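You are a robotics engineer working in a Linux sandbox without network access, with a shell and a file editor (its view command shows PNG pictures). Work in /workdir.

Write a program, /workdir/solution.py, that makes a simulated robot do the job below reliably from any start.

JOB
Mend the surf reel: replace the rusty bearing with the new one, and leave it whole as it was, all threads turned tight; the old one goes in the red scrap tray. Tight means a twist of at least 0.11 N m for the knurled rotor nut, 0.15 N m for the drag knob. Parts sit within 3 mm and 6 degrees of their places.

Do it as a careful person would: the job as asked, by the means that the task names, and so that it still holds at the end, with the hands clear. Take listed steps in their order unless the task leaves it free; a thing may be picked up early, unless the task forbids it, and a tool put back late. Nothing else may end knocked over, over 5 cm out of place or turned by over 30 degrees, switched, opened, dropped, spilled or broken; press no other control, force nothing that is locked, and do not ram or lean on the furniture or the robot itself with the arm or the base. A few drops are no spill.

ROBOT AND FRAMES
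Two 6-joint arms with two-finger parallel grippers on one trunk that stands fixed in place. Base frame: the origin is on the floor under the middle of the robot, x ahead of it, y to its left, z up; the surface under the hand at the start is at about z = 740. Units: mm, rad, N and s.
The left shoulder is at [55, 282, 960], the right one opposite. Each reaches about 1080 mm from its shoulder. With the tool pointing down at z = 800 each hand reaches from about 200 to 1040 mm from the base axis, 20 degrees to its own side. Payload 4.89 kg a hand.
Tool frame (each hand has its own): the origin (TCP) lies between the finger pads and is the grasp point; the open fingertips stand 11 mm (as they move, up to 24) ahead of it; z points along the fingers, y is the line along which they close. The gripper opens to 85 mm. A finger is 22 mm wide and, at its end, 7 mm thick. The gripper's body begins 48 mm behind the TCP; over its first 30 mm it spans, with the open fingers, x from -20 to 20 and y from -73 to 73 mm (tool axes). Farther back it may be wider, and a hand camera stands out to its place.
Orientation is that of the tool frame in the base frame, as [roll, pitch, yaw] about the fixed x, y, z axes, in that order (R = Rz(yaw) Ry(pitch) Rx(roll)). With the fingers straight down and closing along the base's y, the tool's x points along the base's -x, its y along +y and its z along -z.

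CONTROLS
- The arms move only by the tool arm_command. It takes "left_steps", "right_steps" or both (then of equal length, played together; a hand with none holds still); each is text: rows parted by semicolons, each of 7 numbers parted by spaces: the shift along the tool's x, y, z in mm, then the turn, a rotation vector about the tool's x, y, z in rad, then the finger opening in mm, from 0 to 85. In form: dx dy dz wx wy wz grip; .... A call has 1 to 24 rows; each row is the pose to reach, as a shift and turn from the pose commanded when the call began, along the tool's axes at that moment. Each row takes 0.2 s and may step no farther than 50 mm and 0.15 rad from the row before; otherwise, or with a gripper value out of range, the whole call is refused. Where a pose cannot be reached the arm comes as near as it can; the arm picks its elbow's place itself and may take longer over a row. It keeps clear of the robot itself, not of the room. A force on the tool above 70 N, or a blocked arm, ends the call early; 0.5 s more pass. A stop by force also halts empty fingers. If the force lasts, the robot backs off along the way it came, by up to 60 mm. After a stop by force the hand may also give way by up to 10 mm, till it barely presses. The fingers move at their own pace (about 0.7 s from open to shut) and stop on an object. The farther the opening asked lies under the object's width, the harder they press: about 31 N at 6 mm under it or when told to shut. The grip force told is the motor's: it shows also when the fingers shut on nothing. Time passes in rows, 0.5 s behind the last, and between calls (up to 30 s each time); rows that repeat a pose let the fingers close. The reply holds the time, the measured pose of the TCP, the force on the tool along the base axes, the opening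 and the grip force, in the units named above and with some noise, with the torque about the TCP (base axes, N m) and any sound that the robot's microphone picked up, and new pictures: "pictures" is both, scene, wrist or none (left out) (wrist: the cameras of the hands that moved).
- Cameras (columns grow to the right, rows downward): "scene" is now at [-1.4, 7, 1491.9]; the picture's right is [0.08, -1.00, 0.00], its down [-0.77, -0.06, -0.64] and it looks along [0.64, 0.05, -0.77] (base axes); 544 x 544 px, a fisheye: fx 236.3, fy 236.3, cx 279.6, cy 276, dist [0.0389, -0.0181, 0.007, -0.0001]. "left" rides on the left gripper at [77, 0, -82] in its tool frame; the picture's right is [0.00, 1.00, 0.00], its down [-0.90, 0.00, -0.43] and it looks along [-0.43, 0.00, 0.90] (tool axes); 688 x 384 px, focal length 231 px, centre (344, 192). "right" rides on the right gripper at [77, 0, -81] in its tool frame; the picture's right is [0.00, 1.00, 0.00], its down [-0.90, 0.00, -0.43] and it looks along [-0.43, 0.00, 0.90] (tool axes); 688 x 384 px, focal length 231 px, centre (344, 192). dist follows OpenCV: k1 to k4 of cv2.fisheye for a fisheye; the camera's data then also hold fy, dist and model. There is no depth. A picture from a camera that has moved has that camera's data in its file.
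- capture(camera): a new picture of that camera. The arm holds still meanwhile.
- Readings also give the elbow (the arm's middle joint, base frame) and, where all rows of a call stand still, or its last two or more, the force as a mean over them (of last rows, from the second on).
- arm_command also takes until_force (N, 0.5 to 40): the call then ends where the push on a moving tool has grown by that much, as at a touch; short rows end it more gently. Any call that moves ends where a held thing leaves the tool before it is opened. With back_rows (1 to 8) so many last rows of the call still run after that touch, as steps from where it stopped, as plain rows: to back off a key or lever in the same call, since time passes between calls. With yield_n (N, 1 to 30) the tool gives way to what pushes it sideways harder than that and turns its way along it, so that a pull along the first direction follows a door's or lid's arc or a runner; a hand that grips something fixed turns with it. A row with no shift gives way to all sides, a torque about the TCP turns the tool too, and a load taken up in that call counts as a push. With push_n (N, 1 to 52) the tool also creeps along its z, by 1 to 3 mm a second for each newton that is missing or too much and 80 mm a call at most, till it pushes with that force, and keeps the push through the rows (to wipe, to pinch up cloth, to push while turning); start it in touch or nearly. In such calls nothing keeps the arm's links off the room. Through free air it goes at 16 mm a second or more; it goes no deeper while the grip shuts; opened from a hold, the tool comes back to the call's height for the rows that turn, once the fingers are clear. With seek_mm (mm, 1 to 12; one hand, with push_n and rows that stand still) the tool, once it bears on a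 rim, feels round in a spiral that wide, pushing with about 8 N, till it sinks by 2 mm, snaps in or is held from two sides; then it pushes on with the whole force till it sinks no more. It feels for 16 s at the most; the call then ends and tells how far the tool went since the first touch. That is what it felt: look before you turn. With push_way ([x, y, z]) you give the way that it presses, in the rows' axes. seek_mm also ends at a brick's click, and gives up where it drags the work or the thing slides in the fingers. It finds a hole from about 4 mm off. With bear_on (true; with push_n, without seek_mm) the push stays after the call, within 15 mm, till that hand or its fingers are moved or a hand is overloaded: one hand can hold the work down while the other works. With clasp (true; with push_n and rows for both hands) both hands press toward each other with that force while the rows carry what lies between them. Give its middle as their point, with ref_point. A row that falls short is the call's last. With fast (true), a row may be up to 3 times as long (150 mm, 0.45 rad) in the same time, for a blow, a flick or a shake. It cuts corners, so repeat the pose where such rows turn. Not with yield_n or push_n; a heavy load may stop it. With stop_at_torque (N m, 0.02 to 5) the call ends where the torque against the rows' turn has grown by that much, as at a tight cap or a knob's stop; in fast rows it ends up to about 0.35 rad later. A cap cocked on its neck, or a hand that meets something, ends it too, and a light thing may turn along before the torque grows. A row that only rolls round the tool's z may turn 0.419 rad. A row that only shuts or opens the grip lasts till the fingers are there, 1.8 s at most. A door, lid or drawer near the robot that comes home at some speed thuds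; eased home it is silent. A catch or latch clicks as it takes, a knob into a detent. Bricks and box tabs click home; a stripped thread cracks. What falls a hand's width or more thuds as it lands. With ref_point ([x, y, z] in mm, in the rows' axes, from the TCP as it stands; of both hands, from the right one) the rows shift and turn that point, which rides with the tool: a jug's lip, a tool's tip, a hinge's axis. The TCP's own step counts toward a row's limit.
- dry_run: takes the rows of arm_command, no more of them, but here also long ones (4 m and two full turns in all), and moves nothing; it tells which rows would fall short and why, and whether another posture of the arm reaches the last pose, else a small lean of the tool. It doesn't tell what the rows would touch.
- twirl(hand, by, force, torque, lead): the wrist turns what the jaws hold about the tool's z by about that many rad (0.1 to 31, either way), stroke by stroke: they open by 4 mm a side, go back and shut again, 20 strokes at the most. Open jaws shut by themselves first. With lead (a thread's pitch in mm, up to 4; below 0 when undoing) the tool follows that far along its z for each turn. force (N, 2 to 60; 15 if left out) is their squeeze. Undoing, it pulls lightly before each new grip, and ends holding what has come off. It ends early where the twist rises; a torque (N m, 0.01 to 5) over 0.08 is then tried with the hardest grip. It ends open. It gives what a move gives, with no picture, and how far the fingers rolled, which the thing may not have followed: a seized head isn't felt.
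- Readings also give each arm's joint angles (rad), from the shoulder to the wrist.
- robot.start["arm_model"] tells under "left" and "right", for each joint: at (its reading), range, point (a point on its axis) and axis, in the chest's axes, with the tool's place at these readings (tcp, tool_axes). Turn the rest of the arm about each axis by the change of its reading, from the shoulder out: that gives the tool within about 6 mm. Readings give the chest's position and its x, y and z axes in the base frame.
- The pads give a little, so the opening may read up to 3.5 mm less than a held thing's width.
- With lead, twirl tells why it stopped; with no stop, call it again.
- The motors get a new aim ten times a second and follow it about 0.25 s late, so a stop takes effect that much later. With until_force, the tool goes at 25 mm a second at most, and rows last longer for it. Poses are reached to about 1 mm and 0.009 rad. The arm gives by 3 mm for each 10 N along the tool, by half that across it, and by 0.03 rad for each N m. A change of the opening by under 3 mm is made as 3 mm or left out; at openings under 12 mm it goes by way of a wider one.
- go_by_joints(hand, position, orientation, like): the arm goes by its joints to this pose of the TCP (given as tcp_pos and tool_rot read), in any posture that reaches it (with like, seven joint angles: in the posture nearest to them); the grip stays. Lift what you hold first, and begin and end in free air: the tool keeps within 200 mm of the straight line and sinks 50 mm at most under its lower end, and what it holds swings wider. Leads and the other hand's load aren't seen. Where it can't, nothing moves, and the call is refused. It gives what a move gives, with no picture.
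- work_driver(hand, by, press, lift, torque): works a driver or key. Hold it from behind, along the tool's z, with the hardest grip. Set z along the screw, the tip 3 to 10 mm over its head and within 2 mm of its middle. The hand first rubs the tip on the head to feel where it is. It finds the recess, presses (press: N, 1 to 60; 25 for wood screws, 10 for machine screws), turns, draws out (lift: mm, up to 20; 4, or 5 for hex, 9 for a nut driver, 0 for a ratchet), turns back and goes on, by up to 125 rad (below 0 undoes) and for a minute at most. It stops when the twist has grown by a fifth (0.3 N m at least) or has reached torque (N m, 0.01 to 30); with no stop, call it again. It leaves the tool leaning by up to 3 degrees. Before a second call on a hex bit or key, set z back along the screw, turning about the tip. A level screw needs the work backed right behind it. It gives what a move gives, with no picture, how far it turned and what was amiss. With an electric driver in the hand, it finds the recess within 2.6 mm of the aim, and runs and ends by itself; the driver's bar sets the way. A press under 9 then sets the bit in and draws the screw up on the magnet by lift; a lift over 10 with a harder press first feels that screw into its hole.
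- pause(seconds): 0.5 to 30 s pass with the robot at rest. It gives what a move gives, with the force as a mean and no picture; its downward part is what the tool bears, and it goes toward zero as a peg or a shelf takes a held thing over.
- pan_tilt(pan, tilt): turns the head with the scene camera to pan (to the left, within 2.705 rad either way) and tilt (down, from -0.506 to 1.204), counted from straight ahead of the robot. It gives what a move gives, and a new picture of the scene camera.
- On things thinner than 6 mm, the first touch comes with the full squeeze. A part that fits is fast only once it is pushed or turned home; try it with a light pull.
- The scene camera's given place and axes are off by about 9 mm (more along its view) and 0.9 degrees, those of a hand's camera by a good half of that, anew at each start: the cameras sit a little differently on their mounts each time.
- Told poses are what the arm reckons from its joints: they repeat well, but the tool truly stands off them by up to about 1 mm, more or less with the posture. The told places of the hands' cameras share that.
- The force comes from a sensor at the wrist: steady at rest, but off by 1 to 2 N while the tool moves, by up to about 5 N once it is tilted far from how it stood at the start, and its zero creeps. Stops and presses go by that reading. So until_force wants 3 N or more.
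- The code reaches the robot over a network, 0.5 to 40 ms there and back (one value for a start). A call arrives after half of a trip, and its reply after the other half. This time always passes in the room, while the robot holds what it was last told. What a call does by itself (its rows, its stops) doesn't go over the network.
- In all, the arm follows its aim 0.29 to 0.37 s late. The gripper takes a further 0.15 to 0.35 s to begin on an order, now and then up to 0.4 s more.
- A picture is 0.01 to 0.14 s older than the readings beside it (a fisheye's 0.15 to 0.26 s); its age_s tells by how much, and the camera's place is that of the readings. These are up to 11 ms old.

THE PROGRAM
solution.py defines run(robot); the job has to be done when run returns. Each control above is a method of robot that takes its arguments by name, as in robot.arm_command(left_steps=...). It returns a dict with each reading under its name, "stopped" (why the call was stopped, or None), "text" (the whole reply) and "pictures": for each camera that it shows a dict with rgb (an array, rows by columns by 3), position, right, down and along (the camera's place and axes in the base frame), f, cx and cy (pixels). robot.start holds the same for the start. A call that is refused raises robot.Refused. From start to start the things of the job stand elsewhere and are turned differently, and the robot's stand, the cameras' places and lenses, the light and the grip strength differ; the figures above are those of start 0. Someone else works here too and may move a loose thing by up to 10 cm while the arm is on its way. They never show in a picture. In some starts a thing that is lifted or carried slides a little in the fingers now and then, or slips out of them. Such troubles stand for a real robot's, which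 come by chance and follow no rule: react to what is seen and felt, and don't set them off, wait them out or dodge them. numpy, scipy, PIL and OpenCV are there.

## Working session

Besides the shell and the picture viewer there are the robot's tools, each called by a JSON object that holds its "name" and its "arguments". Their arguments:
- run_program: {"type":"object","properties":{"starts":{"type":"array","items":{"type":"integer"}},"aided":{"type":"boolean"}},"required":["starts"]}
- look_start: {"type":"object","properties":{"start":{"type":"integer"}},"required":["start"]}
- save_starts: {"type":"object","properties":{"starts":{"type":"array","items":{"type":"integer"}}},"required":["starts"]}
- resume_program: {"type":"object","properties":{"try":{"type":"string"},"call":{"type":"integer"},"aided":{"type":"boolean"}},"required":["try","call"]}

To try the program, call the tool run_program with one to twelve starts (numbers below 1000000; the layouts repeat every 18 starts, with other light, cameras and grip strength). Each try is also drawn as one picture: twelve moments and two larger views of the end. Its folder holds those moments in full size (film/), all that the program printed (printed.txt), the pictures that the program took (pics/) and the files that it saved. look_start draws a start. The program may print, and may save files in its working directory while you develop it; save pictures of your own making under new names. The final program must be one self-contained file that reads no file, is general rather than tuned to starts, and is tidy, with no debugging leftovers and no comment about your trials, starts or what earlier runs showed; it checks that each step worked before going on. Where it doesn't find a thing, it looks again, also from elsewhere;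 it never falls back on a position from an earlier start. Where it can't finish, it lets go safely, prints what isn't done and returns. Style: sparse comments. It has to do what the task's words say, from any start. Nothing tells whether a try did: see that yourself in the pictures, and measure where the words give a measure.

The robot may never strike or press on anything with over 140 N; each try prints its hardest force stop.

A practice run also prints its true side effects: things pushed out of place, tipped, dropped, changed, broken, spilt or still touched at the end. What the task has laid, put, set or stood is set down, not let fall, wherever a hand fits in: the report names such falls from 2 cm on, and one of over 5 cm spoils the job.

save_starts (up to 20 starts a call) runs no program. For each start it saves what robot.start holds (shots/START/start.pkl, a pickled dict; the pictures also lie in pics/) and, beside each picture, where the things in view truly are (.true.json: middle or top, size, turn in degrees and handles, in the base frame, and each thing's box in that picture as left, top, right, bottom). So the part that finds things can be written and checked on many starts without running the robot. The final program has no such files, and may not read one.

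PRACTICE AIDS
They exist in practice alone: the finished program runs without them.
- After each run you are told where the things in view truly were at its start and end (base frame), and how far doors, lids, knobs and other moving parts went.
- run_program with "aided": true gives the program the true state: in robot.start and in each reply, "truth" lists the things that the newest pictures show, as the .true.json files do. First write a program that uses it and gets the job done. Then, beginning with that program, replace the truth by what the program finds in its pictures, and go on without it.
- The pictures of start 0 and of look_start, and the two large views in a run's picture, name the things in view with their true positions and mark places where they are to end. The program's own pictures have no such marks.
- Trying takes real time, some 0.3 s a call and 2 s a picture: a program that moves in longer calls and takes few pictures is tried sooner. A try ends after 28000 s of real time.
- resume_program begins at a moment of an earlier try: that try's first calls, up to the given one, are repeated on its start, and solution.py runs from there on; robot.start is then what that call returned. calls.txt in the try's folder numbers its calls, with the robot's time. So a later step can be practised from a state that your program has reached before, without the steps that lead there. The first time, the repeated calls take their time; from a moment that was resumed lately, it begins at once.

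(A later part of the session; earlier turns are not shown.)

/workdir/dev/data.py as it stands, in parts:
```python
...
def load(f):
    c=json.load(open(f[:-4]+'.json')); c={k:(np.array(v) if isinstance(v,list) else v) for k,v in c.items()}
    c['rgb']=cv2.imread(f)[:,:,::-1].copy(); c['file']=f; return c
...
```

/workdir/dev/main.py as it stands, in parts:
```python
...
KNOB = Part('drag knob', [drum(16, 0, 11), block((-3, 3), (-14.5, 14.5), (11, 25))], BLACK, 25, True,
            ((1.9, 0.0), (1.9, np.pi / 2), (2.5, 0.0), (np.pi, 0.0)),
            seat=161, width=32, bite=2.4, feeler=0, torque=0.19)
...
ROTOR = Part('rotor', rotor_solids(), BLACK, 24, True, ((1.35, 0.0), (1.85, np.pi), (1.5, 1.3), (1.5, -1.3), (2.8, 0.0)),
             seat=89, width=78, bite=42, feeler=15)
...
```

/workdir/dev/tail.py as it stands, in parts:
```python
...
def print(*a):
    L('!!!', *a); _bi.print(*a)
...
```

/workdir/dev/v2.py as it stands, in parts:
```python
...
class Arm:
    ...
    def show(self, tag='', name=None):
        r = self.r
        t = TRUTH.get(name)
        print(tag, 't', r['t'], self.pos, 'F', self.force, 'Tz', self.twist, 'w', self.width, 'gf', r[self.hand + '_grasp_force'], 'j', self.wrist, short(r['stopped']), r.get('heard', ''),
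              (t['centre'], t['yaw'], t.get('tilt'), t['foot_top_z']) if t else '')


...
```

```bash
cd /workdir; cat > dev/show.sh <<'E'
#!/bin/sh
# show.sh run pattern lines : condensed log after the first line that matches
awk -v p="$2" -v n="${3:-30}" 'f==0 && $0 ~ p {f=1} f==1 && n>0 { if ($0 ~ /spot/ && $0 !~ ONLY) next; if ($0 ~ /dry/) {d++; next}; if (d) {print "   dry x" d; d=0}; gsub(/ +/," "); gsub(/.until_force.: /,"uf"); print substr($0,1,170); n--}' ONLY="${4:-.}" /workdir/runs/$1/log.txt
E
sh dev/show.sh 032_start4 'DROP 1' 22 spacer; echo; sh dev/show.sh 032_start1 'DROP 3' 42 knob
```

```text
 !!! DROP 1 call 110 at [ -30. -210.] foot 117 -> TRUE [ 29.64 -124.43] yaw -34.0 tilt 90 foot [-4. 21.]
 !!! spacer: it slipped out of the fingers
 > recover spacer
 #111 t205 n2 g8 [ -29.66 -210.33 110.62] j0.07 F [0.3, 0.6, 0.3] T0.01 w 7.7 
 #113 t207 n8 g8 [ -30.56 -211.13 330.22] j0.07 F [0.4, 0.7, -0.1] T-0.03 w 7.7 
 #114 t209 n8 g8 [-20.06 -0.13 330.12] j0.15 F [0.3, -0.2, -0.5] T0.00 w 7.7 
 #115 t212 n2 g85 [-20.06 -0.23 330.12] j0.15 F [0.57, -0.14, -0.34] T0.00 w 85.1 
 spot 6 pic 11 spacer True ([ 28.19 -124.16] yaw 56 tilt 90 m0.64 s1.00) TRUE [ 29.64 -124.43] yaw -34.0 tilt 90 foot [-4. 21.]
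 TRUE [ 29.64 -124.43] yaw -34.0 tilt 90 foot [-4. 21.]
 > take_off spacer
 > look_at spacer
 #118 t215 n5 g85 [ 28.24 -124.63 330.52] j-0.06 F [0.5, 0.4, 0.1] T0.00 w 85.1 
 #119 t217 n8 g85 [ 28.14 -124.33 112.42] j-0.06 F [0.3, 0.3, 0.0] T0.03 w 85.1 
 spot 7 pic 12 spacer True ([ 28.51 -124.83] yaw 45 tilt 90 m0.74 s1.00) TRUE [ 29.64 -124.43] yaw -34.0 tilt 90 foot [-4. 21.]
 = True
 TRUE [ 29.64 -124.43] yaw -34.0 tilt 90 foot [-4. 21.]
 TRUE [ 29.64 -124.43] yaw -34.0 tilt 90 foot [-4. 21.]
 > put_on spacer
 > look_at spacer
 #122 t218 n2 g85 [ 29.24 -124.53 112.42] j-0.06 F [0.6, 0.5, 0.4] T0.00 w 85.1 
 spot 8 pic 13 spacer True ([ 28.79 -124.95] yaw 72 tilt 90 m0.74 s1.00) TRUE [ 29.64 -124.43] yaw -34.0 tilt 90 foot [-4. 21.]
 = True

 !!! DROP 3 call 148 at [ -5. -57.] foot 182 -> TRUE [ -77.4 -221.28] yaw -119.0 tilt 133 foot [-9. 31.]
 !!! drag knob: it slipped out of the fingers
 > recover drag knob
 #149 t240 n2 g21 [ -2.1 -28.28 207.52] j-0.08 F [-0.2, 0.0, 0.4] T0.02 w 20.8 
 > feel drag knob
 #151 t241 n2 g21 [ -2.1 -28.18 231.32] j-0.08 F [0.0, 0.1, -0.3] T-0.01 w 20.8 
 #152 t242 n4 g21 [ -0.4 -0.28 231.82] j0.33 F [0.1, -0.4, 0.3] T0.00 w 20.8 
 #153 t244 n2 g0 [ -0.3 -0.28 231.82] j0.32 F [-0.09, -0.46, 0.29] T-0.01 w 0.0 
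 #154 t247 n11 g0 {uf4} [ -0.4 -0.38 205.12] j0.32 F [0.0, -0.4, 0.5] T0.01 w 0.0 
 #155 t248 n2 g0 [ -0.4 -0.58 206.42] j0.32 F [-0.2, -0.1, 0.5] T0.02 w 0.0 
 = False
 TRUE [ -77.4 -221.28] yaw -119.0 tilt 133 foot [-9. 31.]
 #157 t249 n5 g0 [ -0.3 -0.08 330.42] j0.33 F [-0.2, -0.1, -0.4] T0.00 w 0.0 
 #158 t250 n2 g0 [-19.3 0.52 330.12] j0.34 F [-0.1, 0.4, -0.4] T0.00 w 0.0 
 #159 t252 n2 g85 [-19.3 0.62 330.02] j0.34 F [-0.08, 0.35, -0.09] T0.00 w 85.2 
 TRUE [ -77.4 -221.28] yaw -119.0 tilt 133 foot [-9. 31.]
 > put_on drag knob
 #162 t255 n3 g85 [-19.5 0.32 389.62] j0.34 F [0.1, 0.3, 0.1] T0.00 w 85.2 
 #163 t256 n6 g85 [ -0.2 -170.48 390.52] j0.03 F [-0.2, 0.3, 0.0] T0.01 w 85.2 
 spot 11 pic 19 drag knob True ([ -80.95 -220.06] yaw 7 tilt 0 m0.59 s1.00) TRUE [ -77.4 -221.28] yaw -119.0 tilt 133 foot [-9. 31.]
 > look_at drag knob
 #166 t260 n4 g85 [ -80.5 -219.98 390.12] j-0.08 F [0.2, 0.7, 0.1] T-0.01 w 85.2 
 #167 t262 n9 g85 [ -81.7 -220.48 124.92] j-0.08 F [0.2, 0.3, 0.0] T0.02 w 85.2 
 spot 12 pic 20 drag knob True ([ -77.92 -219.37] yaw 3 tilt 0 m0.69 s1.00) TRUE [ -77.4 -221.28] yaw -119.0 tilt 133 foot [-9. 31.]
 = True
 TRUE [ -77.4 -221.28] yaw -119.0 tilt 133 foot [-9. 31.]
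 > pick drag knob
 #170 t263 n2 g85 [ -78. -219.78 125.02] j-0.07 F [-0.3, 0.2, 0.4] T0.02 w 85.2 
 #171 t265 n2 g45 [ -78. -219.78 125.02] j-0.07 F [-0.23, 0.28, 0.21] T0.02 w 45.2 
 #172 t266 n2 g45 [ -77.9 -218.68 109.62] j-0.07 F [-0.2, -0.1, 0.4] T0.01 w 45.2 
 #173 t271 n22 g45 {uf7} [ -77.7 -218.78 26.72] j-0.07 F [-0.4, -0.1, 0.5] T0.01 w 45.2 
 #174 t272 n1 g45 {uf7} [ -77.8 -218.78 26.72] j-0.07 F [-0.4, 0.17, 0.54] T0.01 w 45.2 
 #175 t273 n2 g21 [ -77.7 -218.78 27.12] j-0.07 F [-0.01, 0.1, 1.79] T0.02 w 32.0 
 #176 t276 n9 g21 [ -77.7 -218.98 111.72] j-0.07 F [-0.3, 0.6, -0.7] T-0.01 w 32.0 
 TRUE [ -79.4 -220.28] yaw -101.0 tilt 151 foot [ 78. 118.]
 #178 t277 n4 g21 [ -77.9 -219.18 208.22] j-0.07 F [0.1, 0.3, -0.5] T-0.02 w 31.6 
 #179 t280 n8 g21 [ 0.4 0.02 207.82] j0.64 F [-0.6, -0.2, -0.5] T0.00 w 31.6 
 > slide_on drag knob
 #180 t282 n9 g21 {uf4} [ 1.1 -0.18 193.82] j0.64 F [1.0, -0.6, 0.5] T0.00 w 31.6 TOUCH 
 = 167.0
 TRUE [-0.4 -0.28] yaw -120.0 tilt 146 foot [160. 203.]
 > screw drag knob
```

```bash
cd /workdir && sh dev/show.sh 032_start4 'spot 8 pic' 12 spacer;  echo; sh dev/show.sh 032_start2 'DROP 4' 60 spool | grep -v '^ #' ; echo; sh dev/show.sh 032_start10 'DROP 1' 120 spool | grep -v '^ #\|^ TRUE' | head -40
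```

```text
 spot 8 pic 13 spacer True ([ 28.79 -124.95] yaw 72 tilt 90 m0.74 s1.00) TRUE [ 29.64 -124.43] yaw -34.0 tilt 90 foot [-4. 21.]
 = True
 TRUE [ 29.64 -124.43] yaw -34.0 tilt 90 foot [-4. 21.]
 > pick spacer
 !!! spacer: the fingers did not get round it
 > recover spacer
 #124 t220 n2 g85 [ 29.34 -124.53 112.42] j-0.06 F [0.6, 0.4, 0.4] T-0.01 w 85.1 
 #126 t222 n8 g85 [ 28.44 -124.23 330.82] j-0.06 F [0.2, 0.1, -0.4] T-0.02 w 85.1 
 #127 t224 n5 g85 [-20.86 -0.03 330.12] j0.14 F [0.8, -0.4, 0.2] T0.02 w 85.1 
 spot 13 pic 14 spacer True ([ 28.46 -124.46] yaw -117 tilt 90 m0.66 s1.00) TRUE [ 29.64 -124.43] yaw -34.0 tilt 90 foot [-4. 21.]
 TRUE [ 29.64 -124.43] yaw -34.0 tilt 90 foot [-4. 21.]
 > put_on spacer

 !!! DROP 4 call 191 at [ 15. -120.] foot 149 -> TRUE [ 160.35 -192.8 ] yaw 140.0 tilt 180 foot [ 0. 44.]
 !!! spool: it slipped out of the fingers
 > recover spool
 spot 16 pic 22 spool True ([ 164.37 -194.37] yaw 180 tilt 180 m0.65 s0.71) TRUE [ 160.35 -192.8 ] yaw 140.0 tilt 180 foot [ 0. 44.]
 TRUE [ 160.35 -192.8 ] yaw 140.0 tilt 180 foot [ 0. 44.]
 > take_off spool
 > look_at spool
 spot 17 pic 23 spool True ([ 163.35 -193.82] yaw -159 tilt 180 m0.59 s1.00) TRUE [ 160.35 -192.8 ] yaw 140.0 tilt 180 foot [ 0. 44.]
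 = True
 TRUE [ 160.35 -192.8 ] yaw 140.0 tilt 180 foot [ 0. 44.]
 TRUE [ 160.35 -192.8 ] yaw 140.0 tilt 180 foot [ 0. 44.]
 > put_on spool
 > look_at spool
 spot 18 pic 24 spool True ([ 163.64 -193.77] yaw -157 tilt 180 m0.60 s1.00) TRUE [ 160.35 -192.8 ] yaw 140.0 tilt 180 foot [ 0. 44.]
 = True
 TRUE [ 160.35 -192.8 ] yaw 140.0 tilt 180 foot [ 0. 44.]
 > pick spool
 TRUE [ 162.35 -194.8 ] yaw 140.0 tilt 180 foot [ 84. 128.]
 > bring
 !!! DROP 5 call 219 at [ 157. -200.] foot 148 -> TRUE [ 156.35 -188.8 ] yaw -144.0 tilt 91 foot [-9. 66.]
 !!! spool: it slipped out of the fingers
 > recover spool
 spot 22 pic 27 spool True ([ 156.19 -189.25] yaw 127 tilt 90 m0.53 s0.81) TRUE [ 156.35 -188.8 ] yaw -144.0 tilt 91 foot [-9. 66.]
 TRUE [ 156.35 -188.8 ] yaw -144.0 tilt 91 foot [-9. 66.]
 > put_on spool
 > look_at spool
 spot 23 pic 28 spool True ([ 156.63 -191.09] yaw 138 tilt 90 m0.48 s1.00) TRUE [ 156.35 -188.8 ] yaw -144.0 tilt 91 foot [-9. 66.]
 = True
 TRUE [ 156.35 -188.8 ] yaw -144.0 tilt 91 foot [-9. 66.]
 > pick spool
 !!! spool: the fingers did not get round it
 > recover spool
 spot 27 pic 29 spool True ([ 156.05 -189.28] yaw 127 tilt 90 m0.52 s0.79) TRUE [ 156.35 -188.8 ] yaw -144.0 tilt 91 foot [-9. 66.]
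 TRUE [ 156.35 -188.8 ] yaw -144.0 tilt 91 foot [-9. 66.]

 !!! DROP 1 call 97 at [-75. -90.] foot 85 -> TRUE [-131.98 -87.92] yaw -92.0 tilt 91 foot [-2. 58.]
 !!! spool: it slipped out of the fingers
 > recover spool
 spot 5 pic 11 spool True ([-130.1 -88.92] yaw 177 tilt 90 m0.63 s1.00) TRUE [-131.98 -87.92] yaw -92.0 tilt 91 foot [-2. 58.]
 > take_off spool
 > look_at spool
 spot 6 pic 12 spool True ([-131.01 -89.04] yaw 178 tilt 90 m0.53 s1.00) TRUE [-131.98 -87.92] yaw -92.0 tilt 91 foot [-2. 58.]
 = True
 > put_on spool
 > look_at spool
 spot 7 pic 13 spool True ([-130.97 -89.43] yaw 179 tilt 90 m0.53 s1.00) TRUE [-131.98 -87.92] yaw -92.0 tilt 91 foot [-2. 58.]
 = True
 > pick spool
 > bring
 = [-71.43 -99.01 39.6 -1.2 -0.95]
 > set_down
 > look_at spool
 spot 8 pic 14 spool True ([-72.74 -97.43] yaw 0 tilt 0 m0.55 s1.00) TRUE [-72.98 -95.92] yaw -172.0 tilt 0 foot [ 0. 44.]
 = True
 > pick spool
 !!! DROP 2 call 142 at [-73. -97.] foot 118 -> 
 !!! spool: it slipped out of the fingers
 > recover spool
 spot 12 pic 17 spool True ([ 87.77 -74.82] yaw -158 tilt 180 m0.64 s0.82) 
 > put_on spool
 > look_at spool
 spot 13 pic 18 spool True ([ 90.7 -73.98] yaw -45 tilt 90 m0.57 s0.87) 
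 = True
 > pick spool
 !!! spool: the fingers did not get round it
 > recover spool
 spot 17 pic 19 spool True ([ 87.78 -74.43] yaw 169 tilt 180 m0.63 s0.82) 
 > put_on spool
 > look_at spool
 spot 18 pic 20 spool True ([ 89.77 -73.58] yaw -27 tilt 90 m0.58 s0.88) 
 = True
 > pick spool
 !!! spool: the fingers did not get round it
 > recover spool
 spot 22 pic 21 spool True ([ 88.06 -74.8 ] yaw -157 tilt 180 m0.63 s0.82) 
```

```bash
cd /workdir && python - <<'E'
import pickle,glob,sys,numpy as np
np.set_printoptions(suppress=True,precision=2,linewidth=200)
d=pickle.load(open(sorted(glob.glob('shots/*/start.pkl'))[0],'rb'))
m=d['arm_model']['right']
js=m['joints'] if 'joints' in m else m
tcp=np.array(m['tcp']); print('tcp',tcp)
for j in js: print(np.round(j['at'],2), j['range'], np.array(j['point'])-tcp, np.array(j['axis']))
sys.path.insert(0,'dev')
from main import *
for part,com in ((KNOB,[0,0,8.3]),(ROTOR,[0,0,20]),(ROTOR,[5,0,28]),(ROTOR,[8,0,37])):
    P=part.corners; h=ConvexHull(P); out={}
    for eq,s in zip(h.equations,h.simplices):
        n=eq[:3]; c=np.array(com,float); p=c-n*(n@c+eq[3]); A=P[s]
        w=np.linalg.lstsq(np.r_[A.T,[[1,1,1]]],np.r_[p,1],rcond=None)[0]
        if (w>-1e-6).all():
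            up=-n; out[(round(np.arccos(up[2]),2),round(np.arctan2(up[1],-up[0]),2))]=round(-(n@c+eq[3]),1)
    print(part.name,com,{(float(a),float(b)):float(v) for (a,b),v in out.items() if b>=0})
E
sh dev/show.sh 032_start8 'DROP 2' 70 rotor | grep 'spot\|g6[0-9] \|g[0-5][0-9] ' | head -12
```

```text
tcp [ 516.5 -218.6  215.8]
 #218 t392 n2 g67 [ 0.89 0.2 238.02] j0.47 F [0.3, 0.1, 0.0] T-0.02 w 67.3 
 #220 t394 n3 g67 [ 0.59 0.2 280.12] j0.47 F [-0.1, 0.5, -0.6] T-0.01 w 67.3 
 #221 t395 n2 g67 [ -0.41 -0.2 280.02] j0.47 F [0.5, 0.5, -0.2] T-0.02 w 67.3 
 #222 t397 n2 g15 [ -0.41 -0.2 280.02] j0.47 F [0.4, 0.4, -0.22] T-0.02 w 14.8 
 #223 t402 n22 g15 {uf4} [ -0.31 0.3 184.52] j0.47 F [0.3, 0.5, 0.0] T0.01 w 14.8 
 #224 t405 n16 g15 {uf4} [ 0.19 0.2 132.92] j0.47 F [0.4, 0.0, 0.4] T0.01 w 14.8 
 #225 t408 n8 g15 [ -0.41 0. 206.72] j0.47 F [0.3, 0.5, -0.4] T-0.01 w 14.8 
 #227 t409 n5 g15 [ -0.51 0. 329.82] j0.47 F [0.0, 0.2, -0.3] T-0.01 w 14.8 
 #228 t410 n2 g15 [-20.21 -0.2 330.32] j0.48 F [0.3, 0.2, 0.3] T-0.01 w 14.8 
 spot 18 pic 15 rotor nut True ([ 75.56 -179.21] yaw 0 tilt 0 m0.63 s1.00) TRUE [ 76.19 -179.7 ] yaw 10.0 tilt 0 foot [ 0. 15.]
 spot 25 pic 16 rotor nut True ([ 76.82 -179.33] yaw 0 tilt 0 m0.66 s1.00) TRUE [ 76.19 -179.7 ] yaw 10.0 tilt 0 foot [ 0. 15.]
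 spot 26 pic 16 rotor False ([ 32.78 -78.82] yaw 150 tilt 91 m0.19 s0.64) TRUE [ 30.19 -93.7 ] yaw -17.0 tilt 90 foot [-10. 77.]Traceback (most recent call last):
  File "<stdin>", line 7, in <module>
TypeError: string indices must be integers, not 'str'
```

```bash
cd /workdir && python - <<'E'
import pickle,glob,sys,numpy as np
np.set_printoptions(suppress=True,precision=2,linewidth=200)
d=pickle.load(open(sorted(glob.glob('shots/*/start.pkl'))[0],'rb'))
m=d['arm_model']['right']
tcp=np.array(m['tcp'])
print(list(m.keys()))
for p,a,r in zip(m['point'],m['axis'],m['range']): print(np.array(p)-tcp, np.array(a), r)
sys.path.insert(0,'dev')
from main import *
for part,com in ((KNOB,[0,0,8.3]),(ROTOR,[0,0,20]),(ROTOR,[5,0,28]),(ROTOR,[8,0,37])):
    P=part.corners; h=ConvexHull(P); out={}
    for eq,s in zip(h.equations,h.simplices):
        n=eq[:3]; c=np.array(com,float); p=c-n*(n@c+eq[3]); A=P[s]
        w=np.linalg.lstsq(np.r_[A.T,[[1,1,1]]],np.r_[p,1],rcond=None)[0]
        if (w>-1e-6).all():
            up=-n; out[(round(np.arccos(up[2]),2),round(np.arctan2(up[1],-up[0]),2))]=round(-(n@c+eq[3]),1)
    print(part.name,com,{(float(a),float(b)):float(v) for (a,b),v in out.items() if b>=0})
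E
grep 'spot.* rotor [TF]' runs/032_start8/log.txt | sed 's/  */ /g' | cut -c1-170 | sed -n 4,14p
```

```text
['at', 'range', 'point', 'axis', 'slides', 'tcp', 'tool_axes']
[-456.5 -201.4 -215.8] [0. 0. 1.] [-2.96706, 2.96706]
[-476.2  -64.8 -215.8] [-0.14  0.99  0.  ] [-1.65806, 1.95477]
[-476.2  -64.8 -215.8] [0. 0. 0.] [0.0, 0.0]
[-467.5 -195.9  209.1] [-0.14  0.99  0.  ] [0.03491, 2.86234]
[ -80.9 -140.2  242.1] [ 0.14 -0.99  0.  ] [-1.15192, 4.76475]
[-99.  -14.5 242.1] [-0.99 -0.14  0.  ] [-2.96706, 2.96706]
[  0.   -0.2 142.1] [-0.  0. -1.] [-3.05433, 3.05433]
drag knob [0, 0, 8.3] {(1.75, 0.92): 16.1, (1.75, 2.23): 16.1, (2.32, -0.0): 13.6, (1.89, 2.49): 15.9, (1.89, 0.65): 15.9, (1.57, 3.01): 15.9, (1.57, 1.7): 15.9, (1.57, 1.96): 15.9, (1.57, 2.23): 15.9, (1.57, 0.92): 15.9, (3.14, 3.14): 16.7, (1.57, 2.75): 15.9, (1.57, 2.49): 15.9, (1.57, 0.13): 15.9, (1.57, 1.44): 15.9, (1.57, 1.18): 15.9, (1.57, 0.65): 15.9, (1.57, 0.39): 15.9, (0.0, -0.0): 8.3}
rotor [0, 0, 20] {(2.03, 3.14): 25.0, (1.38, 0.13): 29.2, (1.38, -0.0): 29.4, (1.37, 0.39): 29.3, (1.38, 0.53): 29.3, (1.57, 1.57): 39.0, (0.0, 3.14): 20.0, (1.57, 3.01): 25.8, (1.57, 2.6): 26.0, (1.57, 2.75): 25.8}
rotor [5, 0, 28] {(2.03, 3.14): 25.9, (1.38, 0.13): 25.9, (1.38, -0.0): 26.0, (1.37, 0.39): 26.3, (1.57, 1.57): 39.0, (0.0, 3.14): 28.0}
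rotor [8, 0, 37] {(2.03, 3.14): 24.6, (1.38, 0.13): 24.7, (1.38, -0.0): 24.8, (1.38, 0.18): 24.7, (0.0, 3.14): 37.0}
 spot 26 pic 16 rotor False ([ 32.78 -78.82] yaw 150 tilt 91 m0.19 s0.64) TRUE [ 30.19 -93.7 ] yaw -17.0 tilt 90 foot [-10. 77.]
 spot 34 pic 17 rotor False ([ 34.46 -68.98] yaw -79 tilt 100 m0.34 s0.48) TRUE [ 30.19 -93.7 ] yaw -17.0 tilt 90 foot [-10. 77.]
 spot 42 pic 18 rotor True ([ 37.55 -72.07] yaw -35 tilt 82 m0.34 s0.86) TRUE [ 30.19 -93.7 ] yaw -17.0 tilt 90 foot [-10. 77.]
 spot 43 pic 19 rotor False ([ 41.57 -75.39] yaw -113 tilt 79 m0.17 s0.89) TRUE [ 30.19 -93.7 ] yaw -17.0 tilt 90 foot [-10. 77.]
 spot 51 pic 20 rotor False ([ 41.89 -84.81] yaw 42 tilt 160 m0.11 s0.88) TRUE [ 30.19 -93.7 ] yaw -17.0 tilt 90 foot [-10. 77.]
 spot 59 pic 21 rotor False ([ 42.43 -80.49] yaw 71 tilt 116 m0.17 s0.26) TRUE [ 30.19 -93.7 ] yaw -17.0 tilt 90 foot [-10. 77.]
 spot 67 pic 22 rotor False ([ 44.01 -65.68] yaw -79 tilt 0 m0.18 s0.59) TRUE [ 30.19 -93.7 ] yaw -17.0 tilt 90 foot [-10. 77.]
 spot 75 pic 23 rotor False TRUE [ 30.19 -93.7 ] yaw -17.0 tilt 90 foot [-10. 77.]
 spot 83 pic 24 rotor False ([ 32.61 -77.74] yaw 147 tilt 90 m0.20 s0.64) TRUE [ 30.19 -93.7 ] yaw -17.0 tilt 90 foot [-10. 77.]
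 spot 91 pic 25 rotor False ([-123.75 687.34] yaw -100 tilt 106 m0.13 s0.94) ([ 34.85 -68.93] yaw -137 tilt 97 m0.35 s0.46) TRUE [ 30.19 -93.7 ] yaw -17.0 tilt 90 foot [-
 spot 99 pic 26 rotor True ([ 37.17 -71.65] yaw -71 tilt 82 m0.35 s0.84) TRUE [ 30.19 -93.7 ] yaw -17.0 tilt 90 foot [-10. 77.]
```

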